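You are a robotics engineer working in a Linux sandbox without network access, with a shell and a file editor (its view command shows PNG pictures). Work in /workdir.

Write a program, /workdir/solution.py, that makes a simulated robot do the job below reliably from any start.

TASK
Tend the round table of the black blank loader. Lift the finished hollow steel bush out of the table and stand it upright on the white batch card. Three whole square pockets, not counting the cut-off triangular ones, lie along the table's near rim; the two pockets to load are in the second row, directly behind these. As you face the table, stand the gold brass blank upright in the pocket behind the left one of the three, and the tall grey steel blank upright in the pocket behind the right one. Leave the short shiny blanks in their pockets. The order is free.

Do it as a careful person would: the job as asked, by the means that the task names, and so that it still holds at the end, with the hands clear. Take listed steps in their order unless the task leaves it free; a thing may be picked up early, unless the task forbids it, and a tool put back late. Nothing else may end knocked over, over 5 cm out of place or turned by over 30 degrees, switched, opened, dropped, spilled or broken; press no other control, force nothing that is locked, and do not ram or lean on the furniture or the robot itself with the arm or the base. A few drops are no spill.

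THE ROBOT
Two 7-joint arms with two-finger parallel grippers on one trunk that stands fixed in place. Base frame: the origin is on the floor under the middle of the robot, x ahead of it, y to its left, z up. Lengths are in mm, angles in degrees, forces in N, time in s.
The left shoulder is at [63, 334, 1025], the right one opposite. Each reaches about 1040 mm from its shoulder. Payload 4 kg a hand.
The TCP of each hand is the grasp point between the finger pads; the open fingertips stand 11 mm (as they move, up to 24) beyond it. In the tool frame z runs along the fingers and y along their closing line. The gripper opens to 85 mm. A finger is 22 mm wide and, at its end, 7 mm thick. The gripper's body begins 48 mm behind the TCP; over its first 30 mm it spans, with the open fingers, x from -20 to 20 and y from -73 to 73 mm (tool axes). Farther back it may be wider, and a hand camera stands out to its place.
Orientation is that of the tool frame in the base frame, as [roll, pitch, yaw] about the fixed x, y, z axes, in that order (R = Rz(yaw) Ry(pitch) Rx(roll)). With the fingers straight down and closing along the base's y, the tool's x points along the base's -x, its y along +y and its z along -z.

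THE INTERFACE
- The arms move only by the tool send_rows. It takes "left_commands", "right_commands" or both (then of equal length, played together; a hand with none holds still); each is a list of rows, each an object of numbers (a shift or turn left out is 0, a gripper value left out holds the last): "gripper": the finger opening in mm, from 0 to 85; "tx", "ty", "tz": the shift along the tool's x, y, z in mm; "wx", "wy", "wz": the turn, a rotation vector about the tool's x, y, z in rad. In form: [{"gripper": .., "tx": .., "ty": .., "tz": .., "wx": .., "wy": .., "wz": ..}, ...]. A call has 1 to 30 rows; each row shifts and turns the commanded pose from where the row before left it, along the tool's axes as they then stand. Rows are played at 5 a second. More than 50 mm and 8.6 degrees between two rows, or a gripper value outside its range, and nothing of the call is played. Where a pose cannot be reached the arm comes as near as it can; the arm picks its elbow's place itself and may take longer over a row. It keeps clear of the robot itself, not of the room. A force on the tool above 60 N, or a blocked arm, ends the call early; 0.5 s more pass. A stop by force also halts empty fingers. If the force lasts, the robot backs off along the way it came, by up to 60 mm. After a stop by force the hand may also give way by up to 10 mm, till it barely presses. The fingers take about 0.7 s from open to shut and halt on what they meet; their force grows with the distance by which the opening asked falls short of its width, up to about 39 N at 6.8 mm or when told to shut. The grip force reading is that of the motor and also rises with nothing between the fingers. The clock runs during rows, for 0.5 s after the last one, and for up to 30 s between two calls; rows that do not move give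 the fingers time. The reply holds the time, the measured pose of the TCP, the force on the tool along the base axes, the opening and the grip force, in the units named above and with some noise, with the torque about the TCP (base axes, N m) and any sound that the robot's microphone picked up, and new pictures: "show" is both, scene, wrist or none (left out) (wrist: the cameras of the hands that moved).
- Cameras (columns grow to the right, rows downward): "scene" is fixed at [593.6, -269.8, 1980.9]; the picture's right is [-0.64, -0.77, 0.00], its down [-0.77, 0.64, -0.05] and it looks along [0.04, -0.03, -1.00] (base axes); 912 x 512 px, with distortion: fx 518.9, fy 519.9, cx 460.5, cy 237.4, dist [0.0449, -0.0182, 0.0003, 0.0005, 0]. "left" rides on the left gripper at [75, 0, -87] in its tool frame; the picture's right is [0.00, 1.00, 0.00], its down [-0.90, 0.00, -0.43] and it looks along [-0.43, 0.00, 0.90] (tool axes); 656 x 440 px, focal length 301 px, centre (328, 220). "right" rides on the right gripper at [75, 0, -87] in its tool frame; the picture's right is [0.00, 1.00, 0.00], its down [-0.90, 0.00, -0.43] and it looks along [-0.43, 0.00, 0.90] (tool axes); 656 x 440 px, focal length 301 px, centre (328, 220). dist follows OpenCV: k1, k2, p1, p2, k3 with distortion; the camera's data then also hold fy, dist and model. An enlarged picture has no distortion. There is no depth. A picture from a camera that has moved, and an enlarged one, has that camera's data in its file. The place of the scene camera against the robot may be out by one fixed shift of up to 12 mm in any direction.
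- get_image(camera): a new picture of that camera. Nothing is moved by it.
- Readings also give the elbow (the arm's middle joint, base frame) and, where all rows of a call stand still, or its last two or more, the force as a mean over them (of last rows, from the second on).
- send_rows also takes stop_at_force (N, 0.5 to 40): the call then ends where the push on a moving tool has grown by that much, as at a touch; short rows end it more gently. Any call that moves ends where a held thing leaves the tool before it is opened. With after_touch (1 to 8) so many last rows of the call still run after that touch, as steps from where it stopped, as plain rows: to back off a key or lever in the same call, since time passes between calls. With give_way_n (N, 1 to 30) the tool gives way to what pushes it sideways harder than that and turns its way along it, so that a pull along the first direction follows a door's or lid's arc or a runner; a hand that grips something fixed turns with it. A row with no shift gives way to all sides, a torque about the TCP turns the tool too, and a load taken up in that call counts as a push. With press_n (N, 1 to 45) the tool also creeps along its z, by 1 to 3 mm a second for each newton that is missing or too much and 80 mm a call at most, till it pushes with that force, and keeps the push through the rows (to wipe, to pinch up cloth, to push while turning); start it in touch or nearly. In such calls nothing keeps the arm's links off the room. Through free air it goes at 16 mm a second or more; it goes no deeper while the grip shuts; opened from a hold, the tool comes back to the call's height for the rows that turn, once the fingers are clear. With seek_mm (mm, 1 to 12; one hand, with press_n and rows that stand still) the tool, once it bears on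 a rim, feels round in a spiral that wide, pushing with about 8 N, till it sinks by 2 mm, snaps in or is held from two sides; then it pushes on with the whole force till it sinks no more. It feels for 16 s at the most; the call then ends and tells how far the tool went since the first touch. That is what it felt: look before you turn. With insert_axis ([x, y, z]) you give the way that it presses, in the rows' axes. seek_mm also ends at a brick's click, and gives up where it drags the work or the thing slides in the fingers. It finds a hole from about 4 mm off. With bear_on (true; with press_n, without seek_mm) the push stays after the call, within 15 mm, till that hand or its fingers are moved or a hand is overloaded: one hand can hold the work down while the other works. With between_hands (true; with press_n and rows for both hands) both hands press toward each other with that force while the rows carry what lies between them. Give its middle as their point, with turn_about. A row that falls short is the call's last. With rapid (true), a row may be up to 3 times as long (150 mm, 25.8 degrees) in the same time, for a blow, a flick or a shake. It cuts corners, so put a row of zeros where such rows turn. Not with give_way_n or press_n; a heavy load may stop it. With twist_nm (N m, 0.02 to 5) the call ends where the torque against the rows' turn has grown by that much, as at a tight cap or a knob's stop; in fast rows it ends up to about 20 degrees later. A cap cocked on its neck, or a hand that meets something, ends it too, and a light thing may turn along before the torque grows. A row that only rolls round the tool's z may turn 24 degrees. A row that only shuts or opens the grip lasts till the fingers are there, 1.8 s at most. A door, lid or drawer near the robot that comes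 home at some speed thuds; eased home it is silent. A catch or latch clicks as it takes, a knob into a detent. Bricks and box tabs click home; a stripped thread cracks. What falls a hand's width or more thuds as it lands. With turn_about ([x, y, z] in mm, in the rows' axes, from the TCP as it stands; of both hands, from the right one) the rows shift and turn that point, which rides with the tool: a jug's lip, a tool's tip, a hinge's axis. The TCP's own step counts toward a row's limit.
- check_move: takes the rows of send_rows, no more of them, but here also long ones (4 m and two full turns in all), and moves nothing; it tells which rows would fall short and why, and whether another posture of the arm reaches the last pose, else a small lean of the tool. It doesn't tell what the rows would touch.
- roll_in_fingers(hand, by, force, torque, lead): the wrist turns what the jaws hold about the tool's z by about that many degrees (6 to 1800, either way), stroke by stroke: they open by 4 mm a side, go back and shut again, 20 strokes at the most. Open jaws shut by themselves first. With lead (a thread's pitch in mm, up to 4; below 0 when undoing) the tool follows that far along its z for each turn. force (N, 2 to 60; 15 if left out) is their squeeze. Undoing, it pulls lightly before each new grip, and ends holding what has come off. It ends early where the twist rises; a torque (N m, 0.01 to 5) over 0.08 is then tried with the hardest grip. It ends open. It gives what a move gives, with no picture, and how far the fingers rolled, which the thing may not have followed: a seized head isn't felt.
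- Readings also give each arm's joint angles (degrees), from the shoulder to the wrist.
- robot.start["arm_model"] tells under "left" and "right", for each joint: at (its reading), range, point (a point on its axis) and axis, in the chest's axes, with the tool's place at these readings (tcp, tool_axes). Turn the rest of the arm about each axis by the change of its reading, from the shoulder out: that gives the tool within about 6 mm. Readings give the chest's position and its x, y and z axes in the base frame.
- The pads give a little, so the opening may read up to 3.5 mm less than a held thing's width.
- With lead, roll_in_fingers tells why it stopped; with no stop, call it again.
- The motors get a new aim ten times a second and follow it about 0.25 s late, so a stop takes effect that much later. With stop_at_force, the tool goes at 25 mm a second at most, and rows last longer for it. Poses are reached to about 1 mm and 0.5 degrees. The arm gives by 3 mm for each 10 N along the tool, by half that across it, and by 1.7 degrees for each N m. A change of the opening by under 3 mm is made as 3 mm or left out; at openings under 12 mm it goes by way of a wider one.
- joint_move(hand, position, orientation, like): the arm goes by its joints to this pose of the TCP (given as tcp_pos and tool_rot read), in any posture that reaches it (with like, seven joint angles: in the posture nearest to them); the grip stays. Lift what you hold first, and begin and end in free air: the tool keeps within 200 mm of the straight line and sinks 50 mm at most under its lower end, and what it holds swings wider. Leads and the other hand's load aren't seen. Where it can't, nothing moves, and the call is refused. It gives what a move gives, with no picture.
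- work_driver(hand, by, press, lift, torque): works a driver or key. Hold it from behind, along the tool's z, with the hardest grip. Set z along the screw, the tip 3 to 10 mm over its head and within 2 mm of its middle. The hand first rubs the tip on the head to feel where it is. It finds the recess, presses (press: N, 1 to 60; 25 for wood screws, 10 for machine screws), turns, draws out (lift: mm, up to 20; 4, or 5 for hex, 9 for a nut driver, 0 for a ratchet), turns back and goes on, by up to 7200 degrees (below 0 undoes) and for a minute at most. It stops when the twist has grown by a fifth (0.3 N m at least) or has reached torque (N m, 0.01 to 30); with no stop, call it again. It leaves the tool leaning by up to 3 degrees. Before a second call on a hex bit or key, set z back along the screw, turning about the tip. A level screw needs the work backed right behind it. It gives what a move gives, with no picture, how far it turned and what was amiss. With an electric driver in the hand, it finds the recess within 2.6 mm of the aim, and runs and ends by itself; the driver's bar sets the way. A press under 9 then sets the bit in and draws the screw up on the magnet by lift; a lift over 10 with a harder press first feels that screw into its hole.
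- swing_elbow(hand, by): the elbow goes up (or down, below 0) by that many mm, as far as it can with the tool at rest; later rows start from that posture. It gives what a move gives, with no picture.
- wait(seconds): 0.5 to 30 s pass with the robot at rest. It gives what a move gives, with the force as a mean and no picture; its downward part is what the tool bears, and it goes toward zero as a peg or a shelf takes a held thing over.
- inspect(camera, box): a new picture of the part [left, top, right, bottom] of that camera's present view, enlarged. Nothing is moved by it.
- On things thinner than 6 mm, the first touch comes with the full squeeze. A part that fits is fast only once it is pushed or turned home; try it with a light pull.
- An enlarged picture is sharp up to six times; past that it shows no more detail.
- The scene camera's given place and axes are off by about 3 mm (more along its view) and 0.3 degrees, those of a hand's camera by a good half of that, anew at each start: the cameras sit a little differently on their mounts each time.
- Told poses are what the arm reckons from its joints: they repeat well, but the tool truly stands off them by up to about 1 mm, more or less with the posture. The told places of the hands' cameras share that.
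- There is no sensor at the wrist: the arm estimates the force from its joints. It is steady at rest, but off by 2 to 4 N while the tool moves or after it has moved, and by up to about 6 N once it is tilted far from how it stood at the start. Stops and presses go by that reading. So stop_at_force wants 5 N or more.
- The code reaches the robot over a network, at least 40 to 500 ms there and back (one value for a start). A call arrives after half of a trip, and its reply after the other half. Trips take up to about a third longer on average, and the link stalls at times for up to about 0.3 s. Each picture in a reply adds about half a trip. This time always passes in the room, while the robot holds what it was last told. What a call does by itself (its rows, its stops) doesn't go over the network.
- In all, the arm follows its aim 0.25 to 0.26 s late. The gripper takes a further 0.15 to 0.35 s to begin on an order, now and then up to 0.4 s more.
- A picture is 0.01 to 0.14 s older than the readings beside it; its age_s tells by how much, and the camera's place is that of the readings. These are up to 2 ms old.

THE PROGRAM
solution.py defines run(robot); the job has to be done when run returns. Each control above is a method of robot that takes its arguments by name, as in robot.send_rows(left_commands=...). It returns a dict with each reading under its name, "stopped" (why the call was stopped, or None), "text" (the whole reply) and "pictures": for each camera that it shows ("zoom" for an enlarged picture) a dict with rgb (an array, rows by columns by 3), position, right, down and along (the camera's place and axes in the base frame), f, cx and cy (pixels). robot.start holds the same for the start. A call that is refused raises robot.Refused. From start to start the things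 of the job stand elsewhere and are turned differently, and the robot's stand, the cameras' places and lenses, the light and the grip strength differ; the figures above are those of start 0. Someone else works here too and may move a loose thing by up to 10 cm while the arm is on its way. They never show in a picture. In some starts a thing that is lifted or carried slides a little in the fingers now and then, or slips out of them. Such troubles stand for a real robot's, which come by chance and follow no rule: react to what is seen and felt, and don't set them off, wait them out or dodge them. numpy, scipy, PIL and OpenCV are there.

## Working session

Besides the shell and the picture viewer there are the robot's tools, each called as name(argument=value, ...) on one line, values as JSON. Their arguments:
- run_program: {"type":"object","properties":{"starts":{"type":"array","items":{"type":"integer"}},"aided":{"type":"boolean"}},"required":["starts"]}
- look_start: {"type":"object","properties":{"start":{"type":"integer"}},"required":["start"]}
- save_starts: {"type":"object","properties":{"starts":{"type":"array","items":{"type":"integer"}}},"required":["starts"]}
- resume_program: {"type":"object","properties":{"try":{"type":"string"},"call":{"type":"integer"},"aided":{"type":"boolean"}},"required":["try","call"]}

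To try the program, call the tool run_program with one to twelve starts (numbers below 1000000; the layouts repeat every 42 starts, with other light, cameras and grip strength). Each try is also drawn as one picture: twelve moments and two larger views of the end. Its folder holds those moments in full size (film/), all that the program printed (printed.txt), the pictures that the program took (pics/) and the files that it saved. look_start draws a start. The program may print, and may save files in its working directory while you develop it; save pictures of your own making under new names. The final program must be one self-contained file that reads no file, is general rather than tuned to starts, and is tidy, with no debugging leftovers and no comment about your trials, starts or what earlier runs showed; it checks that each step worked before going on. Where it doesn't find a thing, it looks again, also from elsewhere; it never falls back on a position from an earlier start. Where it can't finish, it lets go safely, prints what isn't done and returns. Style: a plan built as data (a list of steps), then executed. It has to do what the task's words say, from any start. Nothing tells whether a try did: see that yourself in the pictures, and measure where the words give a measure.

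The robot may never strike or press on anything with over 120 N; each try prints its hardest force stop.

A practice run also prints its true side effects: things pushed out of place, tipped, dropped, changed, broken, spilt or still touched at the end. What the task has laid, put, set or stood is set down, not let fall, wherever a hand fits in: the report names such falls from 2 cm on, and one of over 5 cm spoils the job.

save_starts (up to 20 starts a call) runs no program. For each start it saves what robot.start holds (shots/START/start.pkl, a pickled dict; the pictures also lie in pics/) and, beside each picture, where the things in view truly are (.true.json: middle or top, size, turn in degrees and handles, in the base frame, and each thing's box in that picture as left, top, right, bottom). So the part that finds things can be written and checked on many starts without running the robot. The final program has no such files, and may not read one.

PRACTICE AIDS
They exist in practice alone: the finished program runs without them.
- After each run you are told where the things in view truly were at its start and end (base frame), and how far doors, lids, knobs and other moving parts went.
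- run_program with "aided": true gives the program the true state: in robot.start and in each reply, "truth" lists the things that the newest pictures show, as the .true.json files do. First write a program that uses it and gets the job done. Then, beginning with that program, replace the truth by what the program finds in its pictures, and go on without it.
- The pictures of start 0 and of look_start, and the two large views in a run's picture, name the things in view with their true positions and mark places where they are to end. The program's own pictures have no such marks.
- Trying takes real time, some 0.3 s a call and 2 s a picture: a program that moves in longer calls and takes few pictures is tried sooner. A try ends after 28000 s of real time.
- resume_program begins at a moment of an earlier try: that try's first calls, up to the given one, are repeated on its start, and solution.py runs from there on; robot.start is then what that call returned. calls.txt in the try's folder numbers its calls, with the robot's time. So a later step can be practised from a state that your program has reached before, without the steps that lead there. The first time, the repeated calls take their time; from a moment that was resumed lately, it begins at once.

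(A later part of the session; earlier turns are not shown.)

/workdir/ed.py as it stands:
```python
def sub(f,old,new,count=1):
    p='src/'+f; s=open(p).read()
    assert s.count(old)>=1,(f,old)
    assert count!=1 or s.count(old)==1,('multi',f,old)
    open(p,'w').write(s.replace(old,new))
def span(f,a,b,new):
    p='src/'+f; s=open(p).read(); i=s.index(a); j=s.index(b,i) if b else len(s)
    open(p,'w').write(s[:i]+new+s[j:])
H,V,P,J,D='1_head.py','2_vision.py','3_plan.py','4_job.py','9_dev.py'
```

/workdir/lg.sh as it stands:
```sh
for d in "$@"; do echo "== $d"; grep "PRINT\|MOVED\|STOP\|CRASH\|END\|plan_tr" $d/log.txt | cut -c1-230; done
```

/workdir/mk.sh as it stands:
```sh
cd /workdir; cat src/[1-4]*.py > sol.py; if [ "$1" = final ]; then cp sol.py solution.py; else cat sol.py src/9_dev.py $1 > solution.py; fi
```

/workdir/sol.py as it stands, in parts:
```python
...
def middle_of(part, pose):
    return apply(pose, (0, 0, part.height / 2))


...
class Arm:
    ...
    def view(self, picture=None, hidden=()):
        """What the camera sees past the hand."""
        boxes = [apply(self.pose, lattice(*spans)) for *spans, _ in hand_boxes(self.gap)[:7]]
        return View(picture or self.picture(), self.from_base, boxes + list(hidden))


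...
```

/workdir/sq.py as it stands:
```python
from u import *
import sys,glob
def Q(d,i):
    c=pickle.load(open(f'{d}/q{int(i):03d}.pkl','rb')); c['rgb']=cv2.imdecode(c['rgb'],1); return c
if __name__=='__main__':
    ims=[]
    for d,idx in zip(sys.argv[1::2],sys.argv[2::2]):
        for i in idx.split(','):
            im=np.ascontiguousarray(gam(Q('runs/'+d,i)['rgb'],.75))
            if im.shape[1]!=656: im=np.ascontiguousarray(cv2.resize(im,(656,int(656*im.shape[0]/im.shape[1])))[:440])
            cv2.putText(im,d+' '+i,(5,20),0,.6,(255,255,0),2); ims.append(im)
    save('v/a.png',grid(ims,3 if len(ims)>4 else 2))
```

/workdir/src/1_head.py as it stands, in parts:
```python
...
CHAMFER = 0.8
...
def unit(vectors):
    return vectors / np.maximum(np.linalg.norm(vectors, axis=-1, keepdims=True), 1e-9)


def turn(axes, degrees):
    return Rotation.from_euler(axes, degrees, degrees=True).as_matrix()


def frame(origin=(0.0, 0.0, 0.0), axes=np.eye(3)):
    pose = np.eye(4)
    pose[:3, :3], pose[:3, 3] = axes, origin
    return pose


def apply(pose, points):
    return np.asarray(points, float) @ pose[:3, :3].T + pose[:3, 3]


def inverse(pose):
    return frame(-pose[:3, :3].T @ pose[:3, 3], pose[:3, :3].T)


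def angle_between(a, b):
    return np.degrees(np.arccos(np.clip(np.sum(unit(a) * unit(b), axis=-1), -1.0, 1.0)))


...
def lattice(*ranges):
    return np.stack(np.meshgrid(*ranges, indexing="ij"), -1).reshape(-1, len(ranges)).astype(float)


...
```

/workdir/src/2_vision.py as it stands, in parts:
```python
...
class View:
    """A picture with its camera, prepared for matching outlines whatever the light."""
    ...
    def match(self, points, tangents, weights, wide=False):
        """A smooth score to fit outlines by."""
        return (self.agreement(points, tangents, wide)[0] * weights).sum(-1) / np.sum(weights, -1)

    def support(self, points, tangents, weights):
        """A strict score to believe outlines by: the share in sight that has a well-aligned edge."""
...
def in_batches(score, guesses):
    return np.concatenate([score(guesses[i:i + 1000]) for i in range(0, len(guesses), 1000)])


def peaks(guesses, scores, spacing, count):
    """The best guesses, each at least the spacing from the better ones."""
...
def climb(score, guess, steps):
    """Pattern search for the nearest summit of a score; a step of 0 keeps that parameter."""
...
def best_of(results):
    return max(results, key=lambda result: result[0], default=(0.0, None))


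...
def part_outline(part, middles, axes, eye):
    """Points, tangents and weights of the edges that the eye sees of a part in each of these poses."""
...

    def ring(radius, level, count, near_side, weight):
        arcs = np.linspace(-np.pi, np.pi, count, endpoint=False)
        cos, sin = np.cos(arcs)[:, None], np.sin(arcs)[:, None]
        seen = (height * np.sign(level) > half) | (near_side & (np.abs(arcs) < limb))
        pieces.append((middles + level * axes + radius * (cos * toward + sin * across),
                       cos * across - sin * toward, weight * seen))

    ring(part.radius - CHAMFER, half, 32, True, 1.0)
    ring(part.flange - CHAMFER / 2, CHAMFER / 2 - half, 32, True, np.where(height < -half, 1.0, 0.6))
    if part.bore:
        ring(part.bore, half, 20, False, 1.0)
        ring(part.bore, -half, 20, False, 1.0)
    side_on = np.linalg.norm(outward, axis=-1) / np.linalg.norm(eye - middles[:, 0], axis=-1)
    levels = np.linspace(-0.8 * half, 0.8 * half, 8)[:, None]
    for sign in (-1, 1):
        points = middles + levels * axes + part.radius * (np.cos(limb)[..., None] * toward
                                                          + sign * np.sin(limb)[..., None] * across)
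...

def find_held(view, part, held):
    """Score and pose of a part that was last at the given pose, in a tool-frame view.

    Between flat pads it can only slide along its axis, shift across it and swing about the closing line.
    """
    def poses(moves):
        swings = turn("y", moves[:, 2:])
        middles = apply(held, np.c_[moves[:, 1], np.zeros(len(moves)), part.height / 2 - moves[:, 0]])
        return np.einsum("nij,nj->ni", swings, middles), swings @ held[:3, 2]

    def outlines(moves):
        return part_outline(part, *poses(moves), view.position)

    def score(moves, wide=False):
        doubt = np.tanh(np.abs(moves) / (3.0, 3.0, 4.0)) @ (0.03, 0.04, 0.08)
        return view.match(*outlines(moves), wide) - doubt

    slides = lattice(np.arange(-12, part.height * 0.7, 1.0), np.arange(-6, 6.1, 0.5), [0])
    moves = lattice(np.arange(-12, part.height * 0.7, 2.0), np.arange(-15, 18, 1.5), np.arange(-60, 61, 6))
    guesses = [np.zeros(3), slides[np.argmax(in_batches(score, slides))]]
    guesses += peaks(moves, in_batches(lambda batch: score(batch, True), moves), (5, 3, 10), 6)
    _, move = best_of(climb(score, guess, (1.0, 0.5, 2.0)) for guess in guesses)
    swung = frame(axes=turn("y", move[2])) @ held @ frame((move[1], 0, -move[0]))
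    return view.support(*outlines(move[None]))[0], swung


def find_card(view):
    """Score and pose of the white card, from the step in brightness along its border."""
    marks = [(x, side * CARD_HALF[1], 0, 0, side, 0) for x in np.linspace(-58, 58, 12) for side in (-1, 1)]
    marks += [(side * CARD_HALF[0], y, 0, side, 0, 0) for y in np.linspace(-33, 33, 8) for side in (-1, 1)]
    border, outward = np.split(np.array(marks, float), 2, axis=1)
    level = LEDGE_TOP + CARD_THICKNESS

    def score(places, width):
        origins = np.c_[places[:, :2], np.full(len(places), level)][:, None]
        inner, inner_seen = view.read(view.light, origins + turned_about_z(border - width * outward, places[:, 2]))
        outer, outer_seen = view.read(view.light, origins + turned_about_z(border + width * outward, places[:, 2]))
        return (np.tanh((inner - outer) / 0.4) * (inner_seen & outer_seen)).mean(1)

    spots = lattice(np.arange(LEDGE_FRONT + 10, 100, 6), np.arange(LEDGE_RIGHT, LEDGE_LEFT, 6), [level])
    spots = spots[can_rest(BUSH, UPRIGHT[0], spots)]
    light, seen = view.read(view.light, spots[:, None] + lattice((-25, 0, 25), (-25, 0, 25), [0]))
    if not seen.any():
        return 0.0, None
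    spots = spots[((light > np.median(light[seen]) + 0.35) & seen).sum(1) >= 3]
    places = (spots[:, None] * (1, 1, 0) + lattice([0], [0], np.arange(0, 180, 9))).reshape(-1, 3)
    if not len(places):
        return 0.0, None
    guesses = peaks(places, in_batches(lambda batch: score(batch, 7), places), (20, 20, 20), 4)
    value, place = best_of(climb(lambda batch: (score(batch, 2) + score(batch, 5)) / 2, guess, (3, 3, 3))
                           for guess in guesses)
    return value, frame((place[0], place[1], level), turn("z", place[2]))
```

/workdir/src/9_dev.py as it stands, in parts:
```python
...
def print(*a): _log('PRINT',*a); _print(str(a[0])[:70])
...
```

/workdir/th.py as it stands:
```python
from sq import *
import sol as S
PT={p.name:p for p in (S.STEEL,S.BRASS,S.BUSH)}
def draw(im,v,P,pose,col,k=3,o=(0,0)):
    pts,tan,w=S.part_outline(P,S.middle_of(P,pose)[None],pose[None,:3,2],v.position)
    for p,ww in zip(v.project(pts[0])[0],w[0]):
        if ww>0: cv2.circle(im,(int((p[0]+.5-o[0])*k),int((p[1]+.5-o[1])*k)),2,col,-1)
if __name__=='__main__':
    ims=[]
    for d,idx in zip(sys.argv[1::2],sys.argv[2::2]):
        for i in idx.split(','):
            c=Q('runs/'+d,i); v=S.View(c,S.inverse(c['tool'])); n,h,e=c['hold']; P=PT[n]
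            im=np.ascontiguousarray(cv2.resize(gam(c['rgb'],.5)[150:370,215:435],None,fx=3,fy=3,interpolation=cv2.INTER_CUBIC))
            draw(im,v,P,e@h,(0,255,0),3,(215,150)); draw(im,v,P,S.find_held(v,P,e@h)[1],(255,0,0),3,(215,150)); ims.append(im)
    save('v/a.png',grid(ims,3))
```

View /workdir/v/a.png

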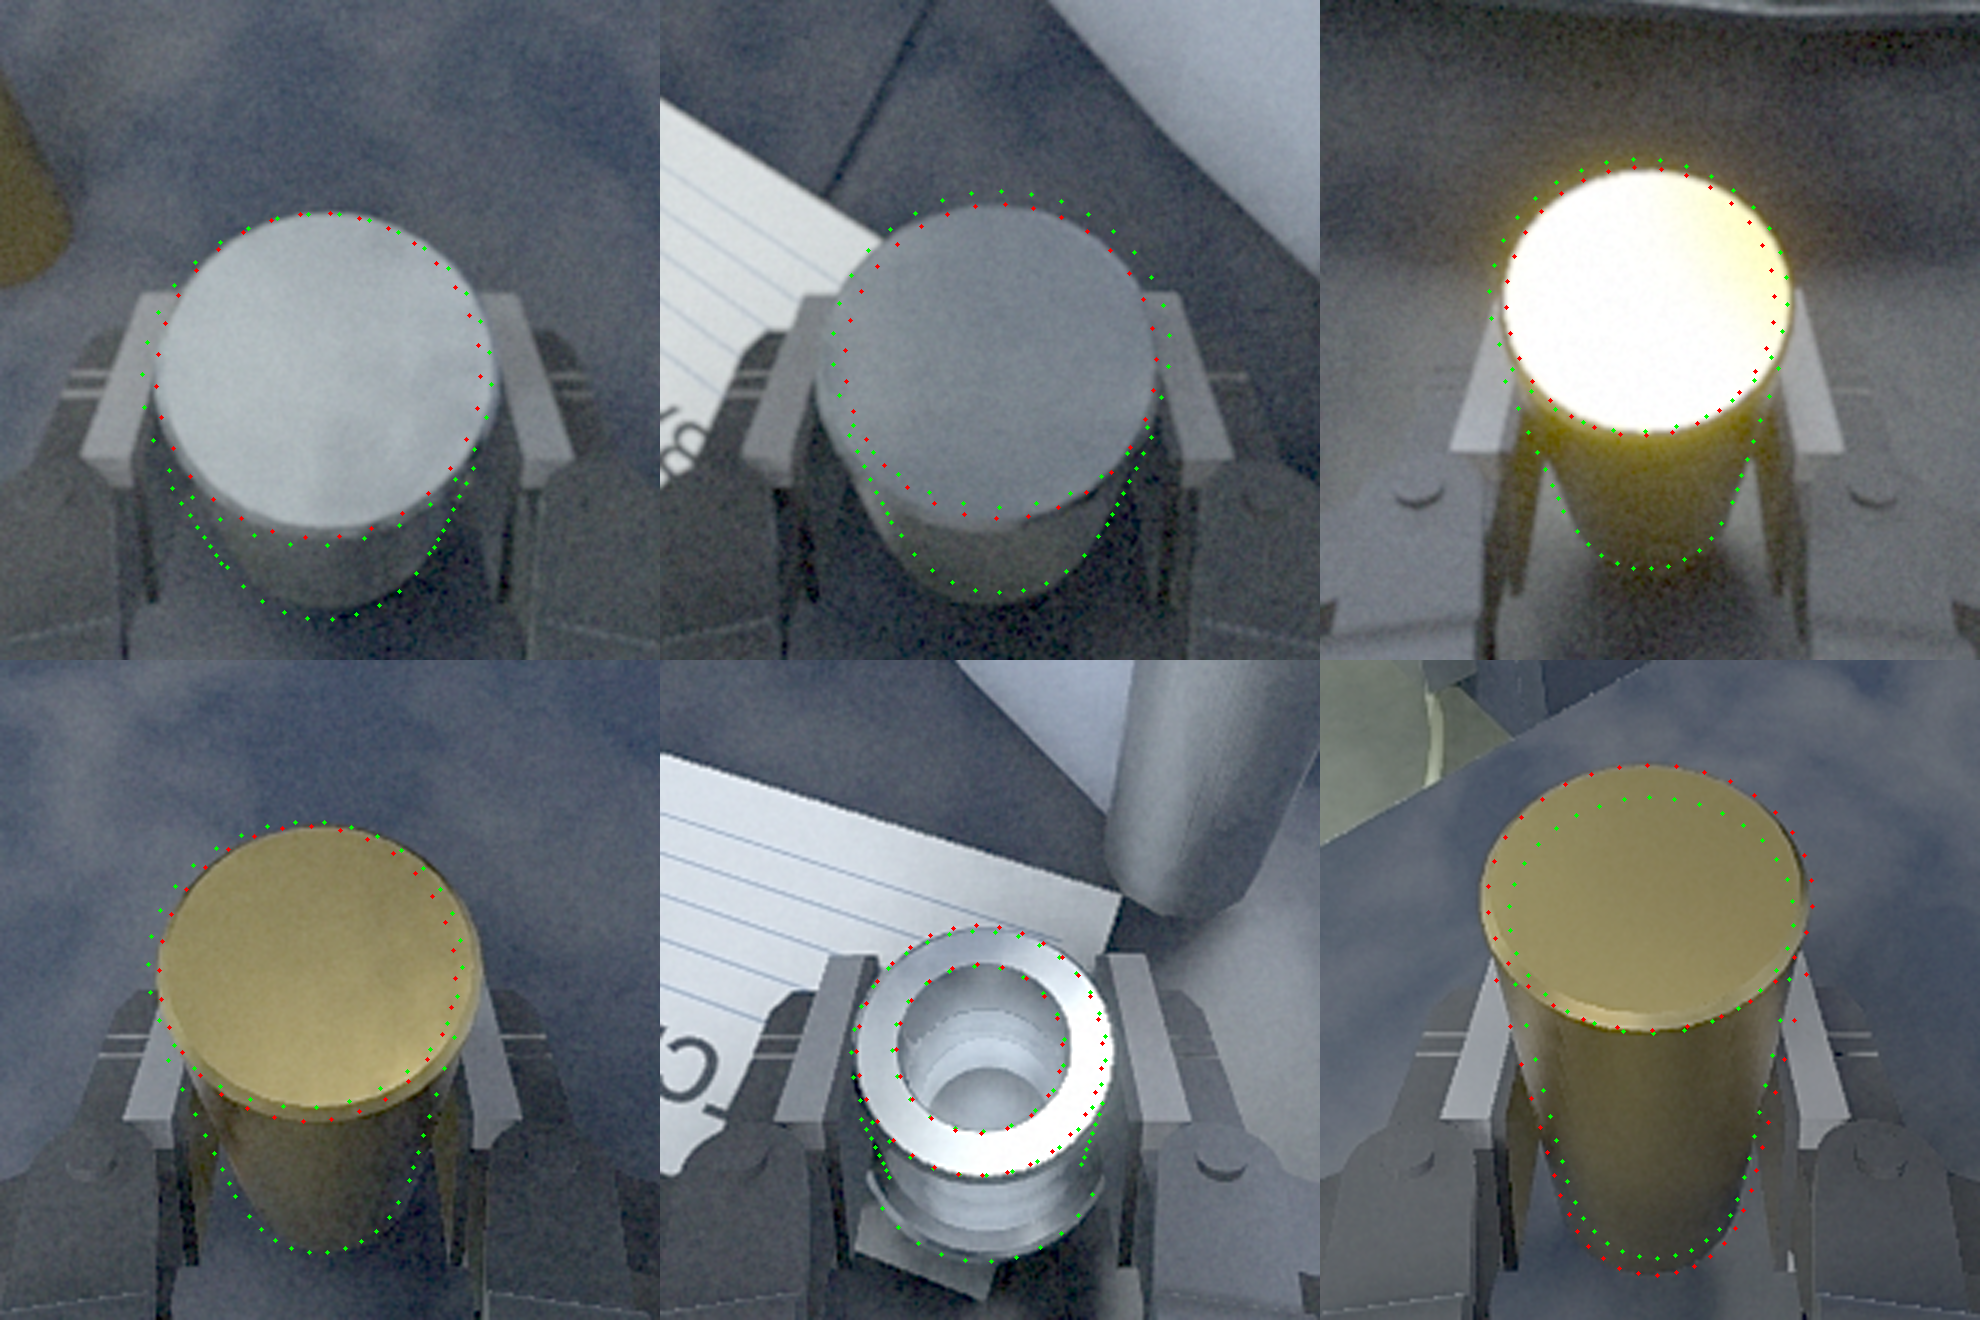

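```bash
cd /workdir && python - <<'E'
from ed import *
sub(V,'''    ring(part.radius - CHAMFER, half, 32, True, 1.0)
''','''    ring(part.radius - CHAMFER, half, 32, True, 0.8)
    ring(part.radius, half - CHAMFER, 16, True, 0.6)
''')
span(V,'def find_held','def find_card','''def find_held(view, part, held, can_swing=True):
    """Score and pose of a part that was last at the given pose, in a tool-frame view.

    Between flat pads it slides along its axis most readily; it may also shift, and swing about the closing line.
    """
    closing = np.array([0.0, 1.0, 0.0])
    top, at_pads = apply(held, (0, 0, part.height)), inverse(held)[2, 3]
    sight = unit(top - view.position)
    ways = np.array([sight, np.cross(sight, closing), closing])
    usual = part_outline(part, middle_of(part, held)[None], held[None, :3, 2], view.position)[2].sum()

    def poses(moves):
        """A move is the top's shift along the three ways, and a swing about the top."""
        axes = turn("y", moves[:, 3:]) @ held[:3, 2]
        return top + moves[:, :3] @ ways - axes * part.height / 2, axes

    def score(moves, wide=False):
        middles, axes = poses(moves)
        points, tangents, weights = part_outline(part, middles, axes, view.position)
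        slip = apply(inverse(held), middles + axes * (at_pads - part.height / 2)) - (0, 0, at_pads)
        doubt = np.tanh(np.abs(np.c_[slip, moves[:, 3]]) / 4.0) @ (0.04, 0.04, 0.03, 0.08)
        return (view.match(points, tangents, weights, wide) - 0.1) * weights.sum(1) / usual - doubt

    reach = (np.arange(-12, part.height * 0.7, 2.0), np.arange(-16, 17.0), [0]) if can_swing else (
        np.arange(-6, 7.0, 1.5), np.arange(-8, 8.1, 0.7), np.arange(-4.2, 4.3, 0.7))
    shifts = lattice(*reach) @ np.array([-held[:3, 2], held[:3, 0], closing]) @ np.linalg.inv(ways)
    moves = np.c_[shifts, np.zeros(len(shifts))]
    guesses = [np.zeros(4)] + peaks(moves, in_batches(lambda batch: score(batch, True), moves), (3, 2, 2, 1), 5)
    for guess in guesses[1:3] if can_swing else ():
        swings = guess + lattice([0], [0], [0], np.arange(-60, 61, 2))
        guesses += peaks(swings, score(swings, True), (1, 1, 1, 8), 2)
    _, move = best_of(climb(score, guess, (2.0, 0.5, 0.4, 2.0 * can_swing)) for guess in guesses)
    middles, axes = poses(move[None])
    return (view.support(*part_outline(part, middles, axes, view.position))[0],
            frame(middles[0] - axes[0] * part.height / 2, turn("y", move[3]) @ held[:3, :3]))


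''')
E
sh mk.sh
cat > t3.py <<'E'
from th import *
import time
np.set_printoptions(suppress=True,precision=1,linewidth=200)
N={'steel blank':'steel blank','brass blank':'brass blank','bush':'turned bush'}
def one(d):
    n=len(glob.glob(d+'/q*.pkl')); prev=None; out=[]; errs=[]; sup=[]
    for i in range(n):
        c=Q(d,i)
        if c.get('hold') and c['gap']>20:
            P=PT[c['hold'][0]]
            if not prev.get('hold'):
                h=c['hold'][1]; sc,seen=S.find_held(S.View(prev,S.inverse(prev['tool'])),P,h,False)
                held=h@S.frame((S.apply(S.inverse(h),seen[:3,3])[0],0,0)); ce=seen@S.inverse(held)
                e0=S.apply(S.inverse(prev['tool']@held),prev['truth'][N[P.name]]['centre'])-[0,0,P.height/2]
                out.append(f' grip {i-1} {P.name} {sc:.2f} cam {ce[:3,3]} err {e0}')
            sc,seen=S.find_held(S.View(c,S.inverse(c['tool'])),P,ce@held); now=S.inverse(ce)@seen; x=c['truth'][N[P.name]]
            H=c['tool']@now; e=S.apply(S.inverse(H),x['centre'])-[0,0,P.height/2]; ang=S.angle_between(now[:3,2],held[:3,2])
            dd=S.apply(S.inverse(held),S.middle_of(P,now))-[0,0,P.height/2]; sup.append(sc)
            if np.linalg.norm(dd)>3 or ang>3 or np.linalg.norm(e-e0)>4 or sc<.55:
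                out.append(f'   {i} {sc:.2f} d {dd} ang {ang:.0f} err {e} tilt {x["tilt"]}/{S.angle_between(H[:3,2],S.UP):.0f}')
                if sc>.5 and (np.linalg.norm(dd)>3 or ang>3): held=now
            else: errs.append(np.linalg.norm(dd))
        prev=c
    return d+' n %d mean %.1f sup %.2f\n'%(len(errs),np.mean(errs),np.mean(sup))+'\n'.join(out)
if __name__=='__main__':
    from multiprocessing import Pool
    for r in Pool(2).imap(one,sys.argv[1:]): print(r)
E
export OMP_NUM_THREADS=1; time python t3.py runs/007_*
```

```text
runs/007_start0 n 51 mean 0.8 sup 0.90
 grip 7 steel blank 0.90 cam [-0.7  0.5  0.5] err [-2.4  0.  -0.2]
   14 0.93 d [  0.3   0.  -25.6] ang 0 err [-2.3  0.3  0.8] tilt 0/0
 grip 22 steel blank 0.97 cam [-1.2  0.3  0.8] err [-2.   0.  -0.1]
   23 0.94 d [-0.5 -0.  -3.3] ang 0 err [-1.9  0.1  0. ] tilt 0/0
 grip 37 bush 0.92 cam [-0.8  0.4  0.5] err [-2.3 -0.2  0.4]
 grip 51 brass blank 0.74 cam [-1.   0.4  0.7] err [-2.4 -0.6 -0.1]
   67 0.88 d [-0.9  0.4 -2.9] ang 0 err [-2.7 -0.8  1.4] tilt 16/15
 grip 73 bush 0.96 cam [-1.   0.5  0.7] err [-2.4 -0.3  0.2]
runs/007_start1 n 61 mean 0.7 sup 0.90
 grip 7 steel blank 0.95 cam [-0.6 -2.3  0.4] err [-1.  -0.3 -1.2]
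 grip 28 bush 0.92 cam [ 0.1 -2.1 -0. ] err [-1.3 -0.5  0.5]
 grip 42 brass blank 0.75 cam [ 0.  -2.5 -0. ] err [-1.3  0.5  0.6]
 grip 60 brass blank 0.88 cam [ 0.  -2.1 -0. ] err [-0.8 -0.3  0.3]
 grip 72 bush 0.96 cam [-0.6 -1.8  0.4] err [-0.5  0.  -0.5]
runs/007_start11 n 71 mean 0.6 sup 0.89
 grip 7 steel blank 0.99 cam [ 0.9 -0.8 -0.6] err [-0.2  0.3  0.1]
 grip 29 bush 0.91 cam [ 1.  -0.7 -0.7] err [-0.5 -0.2  0.3]
 grip 46 brass blank 0.73 cam [ 2.3 -0.7 -1.2] err [0.2 0.1 1.2]
   48 0.78 d [-0.5 -0.4 -3.2] ang 1 err [-0.  -0.4  1.5] tilt 1/1
   49 0.80 d [0.5 0.2 3.3] ang 0 err [-0.1 -0.2  1.6] tilt 1/1
   50 0.83 d [-0.2  0.7 -4.8] ang 0 err [ 0.5 -0.2  1.4] tilt 2/3
   51 0.90 d [ 1.3  0.3 10.8] ang 0 err [-0.   0.1  1.1] tilt 2/2
   52 0.89 d [ 0.9 -0.5  3.7] ang 0 err [0.2 0.7 1.9] tilt 1/1
   53 0.85 d [ -1.8  -0.  -10. ] ang 1 err [ 0.7 -0.1  1.1] tilt 1/2
 grip 61 brass blank 0.73 cam [ 2.2 -0.9 -1.1] err [-0.1  0.   1.5]
 grip 84 brass blank 0.86 cam [ 1.2 -0.8 -0.8] err [-0.7  0.4  0.4]
 grip 102 brass blank 0.84 cam [ 0.5 -1.  -0.3] err [-1.3 -0.2 -0.4]
runs/007_start2 n 70 mean 0.7 sup 0.88
 grip 7 steel blank 0.92 cam [-0.1 -0.6  0. ] err [-0.9  1.6  0.3]
   11 0.77 d [  3.1   0.1 -23.2] ang 1 err [-1.5  1.7  0.9] tilt 0/1
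 grip 22 steel blank 0.85 cam [ 0.4 -0.5 -0.3] err [-1.2  1.9  0.6]
   24 0.84 d [  0.2  -0.4 -24.1] ang 1 err [-0.6  1.5  0.3] tilt 2/1
   27 0.75 d [ 1.9  0.3 -3.2] ang 2 err [-0.8  1.   1.4] tilt 8/9
 grip 34 steel blank 0.91 cam [-0.6 -0.7  0.4] err [-0.2  1.3 -0.5]
 grip 54 bush 0.91 cam [ 0.  -0.8 -0. ] err [-2.   1.1  0.6]
   56 0.64 d [-12.8  -2.  -28.2] ang 0 err [-1.7  1.2  1.6] tilt 15/15
 grip 63 bush 0.93 cam [-0.7 -0.9  0.5] err [-1.9  0.7  0.1]
 grip 77 brass blank 0.75 cam [ 0.4 -0.6 -0.2] err [-0.9  1.5  1.6]
 grip 87 brass blank 0.83 cam [-0.3 -0.7  0.2] err [-1.7  2.   0.4]
 grip 105 bush 0.96 cam [-0.5 -1.4  0.4] err [-1.2  1.1 -0.2]
runs/007_start4 n 147 mean 0.5 sup 0.91
 grip 7 steel blank 0.94 cam [-3.6 -2.1  2.4] err [-0.7 -0.2 -1.9]
 grip 22 steel blank 0.95 cam [-2.7 -1.7  1.8] err [-1.   0.3 -0.9]
 grip 44 steel blank 0.88 cam [-1.4 -1.7  0.9] err [-0.1  0.1  0.8]
 grip 58 bush 0.90 cam [-2.  -1.2  1.4] err [-1.  -0.2  0.2]
 grip 72 brass blank 0.73 cam [-2.  -1.8  1.4] err [-1.3 -0.8  0.4]
   78 0.73 d [-0.4 -0.1 -3.7] ang 0 err [-1.6  0.4  1. ] tilt 0/0
   87 0.84 d [ 0.8 -0.1 -5.3] ang 0 err [-1.1  0.3  0.6] tilt 32/32
 grip 102 bush 0.96 cam [-2.  -1.6  1.4] err [-1.1 -0.1 -0.2]
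 grip 187 bush 0.96 cam [-2.4 -1.7  1.6] err [-1.  -0.1  0.1]
runs/007_start5 n 76 mean 1.0 sup 0.89
 grip 7 steel blank 0.82 cam [-1.  -2.2  0.7] err [-1.  -0.4 -0.2]
 grip 27 steel blank 0.97 cam [-0.6 -2.6  0.4] err [-0.5 -0.8 -0.1]
 grip 43 bush 0.91 cam [-0.8 -2.6  0.6] err [-0.8 -0.8 -0.1]
 grip 58 brass blank 0.78 cam [-1.4 -2.2  0.9] err [-1.4 -0.5 -0.2]
 grip 65 brass blank 0.79 cam [-3.2 -2.   2.2] err [-1.4 -1.3 -1.5]
   66 0.80 d [  7.1  -0.1 -24.1] ang 10 err [-2.7 -0.6 -0.9] tilt 10/10
   67 0.61 d [  2.7  -1.  -26.1] ang 0 err [-3.1 -3.5 -2.3] tilt 6/0
 grip 74 brass blank 0.75 cam [-2.4 -2.1  1.6] err [-1.3 -0.5 -1.3]
   75 0.83 d [  0.7   0.5 -25.5] ang 0 err [-0.8 -0.6 -1.1] tilt 0/0
 grip 85 brass blank 0.75 cam [-1.8 -2.3  1.2] err [-1.2 -0.9 -0.7]
 grip 111 bush 0.96 cam [-1.2 -2.9  0.8] err [-1.1 -0.6 -0.6]
runs/007_start6 n 31 mean 0.9 sup 0.91
 grip 7 steel blank 0.93 cam [ 1.6 -2.8 -1.1] err [1.6 0.4 1.4]
 grip 20 steel blank 0.93 cam [-0.  -2.4  0. ] err [ 1.7 -0.3 -0.7]
 grip 40 bush 0.92 cam [ 0.1 -2.5 -0.1] err [ 2.5  0.4 -0.5]
 grip 47 bush 0.92 cam [ 0.  -2.3 -0. ] err [ 2.3  0.1 -0.6]
   48 0.96 d [-5.5  0.1 -2.6] ang 0 err [ 3.3 -0.1 -1.1] tilt 15/15
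runs/007_start8 n 54 mean 1.0 sup 0.88
 grip 7 steel blank 0.93 cam [-3.3 -1.7  2.2] err [-2.8  0.5 -2. ]
 grip 24 steel blank 0.94 cam [-2.  -2.3  1.4] err [-2.8  0.4 -0.6]
   31 0.92 d [-1.4  0.  -2.8] ang 0 err [-2.7  0.7  1. ] tilt 15/15
 grip 40 bush 0.93 cam [-1.3 -2.1  0.9] err [-2.4  0.8  0.3]
   50 0.83 d [ -2.7   0.1 -16.1] ang 0 err [-3.2 -0.   0.1] tilt 0/0
 grip 56 brass blank 0.83 cam [-1.6 -1.6  1.1] err [-2.6  0.7  0.9]
   62 0.84 d [  3.3   0.6 -25. ] ang 0 err [-2.9  0.1 -0. ] tilt 0/0
 grip 71 brass blank 0.85 cam [-1.6 -1.7  1.1] err [-2.6  0.5  0.5]
   74 0.86 d [ -0.8   0.6 -26.6] ang 0 err [-2.7  0.2  0.4] tilt 0/0
 grip 80 brass blank 0.79 cam [-1.5 -2.4  1. ] err [-2.6  0.7 -0.1]
 grip 96 brass blank 0.90 cam [-3.5 -0.8  2. ] err [-2.3 -0.  -1.1]
real	2m3.530s
user	3m38.270s
sys	0m5.299s
```

```bash
cd /workdir && awk '$1>150 && $1<180' runs/007_start11/log.txt | cut -c1-220; echo; awk '$1>388 && $1<400' runs/007_start5/log.txt | cut -c1-220;  sh lg.sh runs/007_start{6,8} | cut -c1-210 | uniq -f1 | grep -v "None" | head -60
```

```text
 152.2 #95 r send 7 [-259.2  -23.6    8.1] az -25 ln 45 g 52.1 F [ 1.7 -2.  -1.4] q [-125  -31 -123  129    1   -5  -38] el [112 192 359]   
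 152.2     find_card pic 42 0.51 [-215.8   -6.9] err [ -80.7 -499.5    1. ] (0.1s)
 152.2     find_part pic 42 bush 0.89 [-205.8  -46.9  -76. ] ax [0. 0. 1.] err [1.1 1.5 0. ] (0.0s)
 152.2     plan_transfer pic 42 right [-187.9  738.9  -96. ]->[ 0. 92.  0.] cost 10.1 lean 63 tcp [-6.   0.  41.7] (0.1s)
 158.7 #97 r send 21 [-239.8  680.   -19.8] az 50 ln 63 g 52.1 F [ 0.8 -3.6  1. ] q [-116  -60 -159   73   22  -15  -39] el [142 339 210]   
 158.7     find_part pic 43 brass blank 0.80 [-187.9  739.2  -56. ] ax [0. 0. 1.] err [0.4 1.5 0. ] (0.1s)
 160.7 #99 r send 3 [-216.8  705.5  -36.2] az 50 ln 63 g 52.1 F [ 0.5 -2.2  0.9] q [-119  -65 -162   63   24  -11  -39] el [168 345 179]   
 160.7     find_part pic 44 brass blank 0.78 [-188.1  738.9  -56. ] ax [0. 0. 1.] err [0.2 1.3 0. ] (0.0s)
 163.8 #101 r send 9 [-193.1  734.4  -55.8] az 50 ln 63 g 52.1 F [ 1.2 -3.8 -1. ] q [-122  -71 -168   51   27   -5  -39] el [198 348 138]   
 163.8     find_part pic 45 brass blank 0.65 [-188.4  738.9  -56. ] ax [0. 0. 1.] err [-0.   1.2  0. ] (0.0s)
 166.4 #103 r send 1 [-192.9  734.1  -55.5] az 50 ln 63 g 29.6 F [ 1.7 -4.3 -0.9] q [-122  -71 -168   51   27   -5  -39] el [197 348 138]   
 168.0 #105 r send 2 [-195.7  729.9  -55. ] az 50 ln 62 g 29.6 F [ 2.6 -3.1 -5.6] q [-123  -70 -170   52   29   -3  -38] el [201 343 146] HELDERR [-1.9  0.4  0.9] tilt 1/2  
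 168.0     find_held pic 47 0.56 d [-1.6  0.   1.4] ang 0.0 (0.4s)
 170.7 #107 r send 2 [-198.1  727.3  -50.5] az 50 ln 62 g 29.6 F [ 1.8 -3.8 -5. ] q [-122  -69 -168   54   27   -4  -39] el [194 345 150] HELDERR [-2.  -0.1  1.3] tilt 1/1 STOP  the arm was blocked; the commanded pose 
 170.7     find_held pic 48 0.79 d [-2.6  0.  -0.7] ang 0.5 (0.5s)
 172.9 #109 r send 2 [-201.1  722.7  -54.9] az 50 ln 62 g 29.6 F [ 2.2 -2.6 -4.7] q [-122  -69 -166   56   26   -7  -39] el [190 347 152] HELDERR [1.  0.2 1.4] tilt 1/1  
 172.9     find_held pic 49 0.87 d [-1.  -0.   5.6] ang 1.7 (0.4s)
 175.6 #111 r send 2 [-201.7  721.2  -48.7] az 50 ln 61 g 29.6 F [ 1.2 -2.4 -3.8] q [-122  -68 -169   55   28   -3  -38] el [194 341 159] HELDERR [ 2.  -0.5 -4.4] tilt 2/1 STOP  the arm was blocked; the commanded pose 
 175.6     find_held pic 50 0.71 d [ 0.6  0.  -6.3] ang 0.0 (0.4s)
 177.6 #113 r send 2 [-203.   717.8  -48.2] az 50 ln 61 g 29.6 F [ 0.6 -1.4 -4.8] q [-123  -67 -170   56   28   -4  -38] el [195 338 163] HELDERR [1.3 0.2 2.4] tilt 2/1  
 177.6     find_held pic 51 0.52 d [6.4 0.  5.7] ang 0.5 (0.4s)
 179.5 #115 r send 1 [-202.8  718.9  -25.8] az 50 ln 62 g 29.6 F [-0.7 -1.8 -6.3] q [-123  -65 -171   57   28   -3  -37] el [195 332 176] HELDERR [-5.3  0.3 -3.8] tilt 1/0  
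 179.5     find_held pic 52 0.86 d [-4.9  0.  10.4] ang 0.0 (0.4s)

 390.0 #244 r send 7 [-93.5  92.2  67.6] az -0 ln 71 g 49.9 F [2.  2.9 0. ] q [-128  -42 -130  127    1  -46  -33] el [164 238 309]   
 390.0     find_card pic 105 0.00  (0.0s)
 390.0     find_part pic 105 brass blank 0.87 [-10.4  93.6  38.6] ax [-0.3 -0.   1. ] err [ 0.9  2.5 -0.4] (0.0s)
 390.0     plan_transfer pic 105 right [-201.5  -48.   -96. ]->[-189.9  400.8  -94. ] cost 9.7 lean 56 tcp [-6.   0.  30.5] (0.2s)
 393.6 MOVED turned bush [-203.  -47.  -76.] [-213.    9.  -76.] 0 -32.0
 393.6 #246 r send 10 [-256.9   -2.8  -20.8] az -40 ln 56 g 49.9 F [2.5 2.7 2.5] q [-101  -56 -109  131  -37   -1  -36] el [ 51 352 230]   
 393.6 MOVED turned bush [-213.    9.  -76.] [-215.   16.  -76.] 0 -29.0
 393.6     find_part pic 106 bush 0.17 [-212.6  -54.3  -76. ] ax [0. 0. 1.] err [  3.5 -67.3   0. ] (0.0s)
 393.6     find_part pic 106 bush 0.28 [-226.2   15.5  -76. ] ax [0. 0. 1.] err [-10.1   2.6   0. ] (0.7s)
 395.8 #248 r send 1 [-256.2   -1.6  -20.4] az -40 ln 56 g 49.9 F [2.1 2.  2.2] q [-101  -56 -109  131  -37   -1  -36] el [ 51 352 230]   
 395.8 PRINT bush to the card: the bush is not where it was
 398.3 #249 r send 7 [-200.4   -0.   160.1] az -0 ln 42 g 49.9 F [0.6 1.  0.3] q [-123   -5 -120  114  -13   22   11] el [  9  44 419]   
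 399.9 #250 r send 1 [-200.3    0.1  160.4] az -0 ln 42 g 84.7 F [0.6 1.1 0.2] q [-123   -5 -120  114  -13   22   11] el [  9  44 419]   
 399.9     find_card pic 107 0.39 [-188.4  401.9] err [ 0.1 -0.1  1. ] (0.2s)
 399.9     find_part pic 107 bush 0.71 [-214.7   15.   -76. ] ax [0. 0. 1.] err [1.4 2.  0. ] (1.0s)
 399.9     plan_transfer pic 107 right [-214.7   15.   -96. ]->[-189.9  400.8  -94. ] cost 8.8 lean 56 tcp [-6.   0.  30.5] (0.2s)
== runs/007_start6
  36.5     plan_transfer pic 3 right [-200.8  695.9  -96. ]->[  0. -92.   0.] cost 12.1 lean 56 tcp [-6.   0.  43.5] (0.4s)
  74.8 #38 r send 9 [-210.8  667.1  -46.3] az 45 ln 33 g 39.7 F [ 0.7 -2.  -4.1] q [-119  -52 -156   71  -32   29   18] el [144 304 256] HELDERR [-7.6  0.4  0.1] tilt 23/0 STOP  the force on the tool changed by
  79.3     plan_transfer pic 16 right [-232.8  652.7  -96. ]->[  0. -92.   0.] cost 11.8 lean 56 tcp [-6.   0.  43.5] (0.4s)
 128.3 #79 r send 10 [-15.  -89.1  41.9] az -35 ln 68 g 39.7 F [ 1.  -2.6 -7. ] q [-156  -48 -138  106  -26  -24  -25] el [284 145 276] HELDERR [ 1.8  0.5 -1.4] tilt 15/15 STOP : the force on the tool changed b
 133.3     plan_transfer pic 36 right [-12.   96.2  -3.2]->[-203.  -50.  -96.] cost 14.1 lean 56 tcp [-6.   0.  43.5] (0.2s)
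 153.9 #95 r send 5 [-22.8  95.4  65.7] az -26 ln 70 g 0.0 F [ 1.7 -0.7 -3.6] q [-120  -67 -101  106   37  -15 -110] el [186 344 161] HELDERR [-11.5  -3.  -26.2] tilt 15/15 STOP  the held thing left the tool; t
 155.1 #97 r send 6 [-23.1  95.5  77.2] az -26 ln 69 g 0.0 F [ 1.8 -3.4 -3.3] q [-120  -64 -102  106   38  -14 -109] el [183 339 176]  STOP  the held thing left the tool; the comma 
 157.0 PRINT bush to the ledge: the bush slipped out of the fingers
 157.0     plan_transfer pic 43 right [-12.5  98.9  -3.4]->[-203.  -50.  -96.] cost 14.1 lean 56 tcp [-6.   0.  43.5] (0.2s)
 190.6 #125 r send 6 [-202.9   -2.1  -37.7] az -45 ln 56 g 0.0 F [ 0.1 -0.6 -3.2] q [-119  -64 -106  128   40  -15 -110] el [175 341 179] HELDERR [-35.5  36.9 -12.2] tilt 0/0 STOP  the held thing left the tool;
 194.7 PRINT bush to the ledge: the bush slipped out of the fingers
 194.7     plan_transfer pic 57 right [-118.7  -85.5    5.2]->[-203.  -75.  -96.] cost 63.6 lean 60 tcp [-15.3   0.   24. ] (0.1s)
 228.4 PRINT bush to the ledge: no hand has a clear way with the bush
 228.4 PRINT bush to the ledge: no hand has a clear way with the bush
 228.4 PRINT bush to the ledge: no hand has a clear way with the bush
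 228.4 PRINT bush to the ledge: no hand has a clear way with the bush
 228.4 PRINT bush to the ledge: no hand has a clear way with the bush
 228.4 PRINT bush to the ledge: no hand has a clear way with the bush
 228.4 PRINT bush to the ledge: no hand has a clear way with the bush
 228.4 PRINT bush to the ledge: no hand has a clear way with the bush
 228.4     plan_transfer pic 58 right [-196.8  765.8  -96. ]->[ 0. 92.  0.] cost 7.7 lean 56 tcp [-6.   0.  43.5] (0.3s)
 241.9 PRINT brass blank to the left pocket: the right arm did not get where it was sent
 241.9     plan_transfer pic 58 right [-196.8  765.8  -96. ]->[ 0. 92.  0.] cost 7.7 lean 56 tcp [-6.   0.  43.5] (0.4s)
 245.2 PRINT brass blank to the left pocket: the right arm did not get where it was sent
 245.2     plan_transfer pic 58 right [-196.8  765.8  -96. ]->[ 0. 92.  0.] cost 7.7 lean 56 tcp [-6.   0.  43.5] (0.4s)
 248.5 PRINT brass blank to the left pocket: the right arm did not get where it was sent
 248.5     plan_transfer pic 58 right [-196.8  765.8  -96. ]->[ 0. 92.  0.] cost 7.7 lean 56 tcp [-6.   0.  43.5] (0.4s)
 251.7 PRINT brass blank to the left pocket: the right arm did not get where it was sent
 251.7     plan_transfer pic 58 right [-196.8  765.8  -96. ]->[ 0. 92.  0.] cost 7.7 lean 56 tcp [-6.   0.  43.5] (0.3s)
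 254.9 PRINT brass blank to the left pocket: the right arm did not get where it was sent
 254.9     plan_transfer pic 58 right [-196.8  765.8  -96. ]->[ 0. 92.  0.] cost 7.7 lean 56 tcp [-6.   0.  43.5] (0.3s)
 258.2 PRINT brass blank to the left pocket: the right arm did not get where it was sent
 258.2     plan_transfer pic 58 right [-196.8  765.8  -96. ]->[ 0. 92.  0.] cost 7.7 lean 56 tcp [-6.   0.  43.5] (0.3s)
 261.3 PRINT brass blank to the left pocket: the right arm did not get where it was sent
 261.3     plan_transfer pic 58 right [-196.8  765.8  -96. ]->[ 0. 92.  0.] cost 7.7 lean 56 tcp [-6.   0.  43.5] (0.3s)
 264.5 PRINT brass blank to the left pocket: the right arm did not get where it was sent
 264.5     plan_transfer pic 58 right [-196.8  765.8  -96. ]->[ 0. 92.  0.] cost 7.7 lean 56 tcp [-6.   0.  43.5] (0.3s)
 267.8 PRINT brass blank to the left pocket: the right arm did not get where it was sent
 267.8     plan_transfer pic 58 right [-196.8  765.8  -96. ]->[ 0. 92.  0.] cost 7.7 lean 56 tcp [-6.   0.  43.5] (0.3s)
 270.9 PRINT brass blank to the left pocket: the right arm did not get where it was sent
 270.9 PRINT bush to the card: no hand has a clear way with the bush
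 270.9 PRINT bush to the card: no hand has a clear way with the bush
 270.9 PRINT bush to the card: no hand has a clear way with the bush
 270.9 PRINT bush to the card: no hand has a clear way with the bush
 270.9 PRINT bush to the card: no hand has a clear way with the bush
 270.9 PRINT bush to the card: no hand has a clear way with the bush
 270.9 PRINT bush to the card: no hand has a clear way with the bush
 270.9 PRINT bush to the card: no hand has a clear way with the bush
 270.9 PRINT bush to the card: no hand has a clear way with the bush
 270.9 PRINT bush to the card: no hand has a clear way with the bush
 276.7 PRINT Not done: the brass blank is not in the left pocket.
 276.7 PRINT Not done: the bush is not in the card.
 276.7 END steel blank [  0.7 -93.   29.8] 15
 276.7 END brass blank [-209.6  766.    -1.8] 0
 276.7 END bush [ -72. -436.   19.] 0
== runs/007_start8
  32.6     plan_transfer pic 3 right [-189.8  611.6  -96. ]->[  0. -92.   0.] cost 11.1 lean 56 tcp [-6.   0.  43.5] (0.4s)
  72.5 #46 r send 2 [-211.9  225.4  -45.1] az -5 ln 47 g 39.7 F [ 1.1 -0.8 -2.2] q [-111  -41 -133  125   -7  -13  -37] el [ 86 272 313] HELDERR [-7.5  0.9  6.8] tilt 9/0 STOP  the force on the tool changed by 
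  76.3     plan_transfer pic 20 right [-213.8  228.1  -96. ]->[  0. -92.   0.] cost 12.7 lean 56 tcp [-6.   0.  43.5] (0.2s)
```

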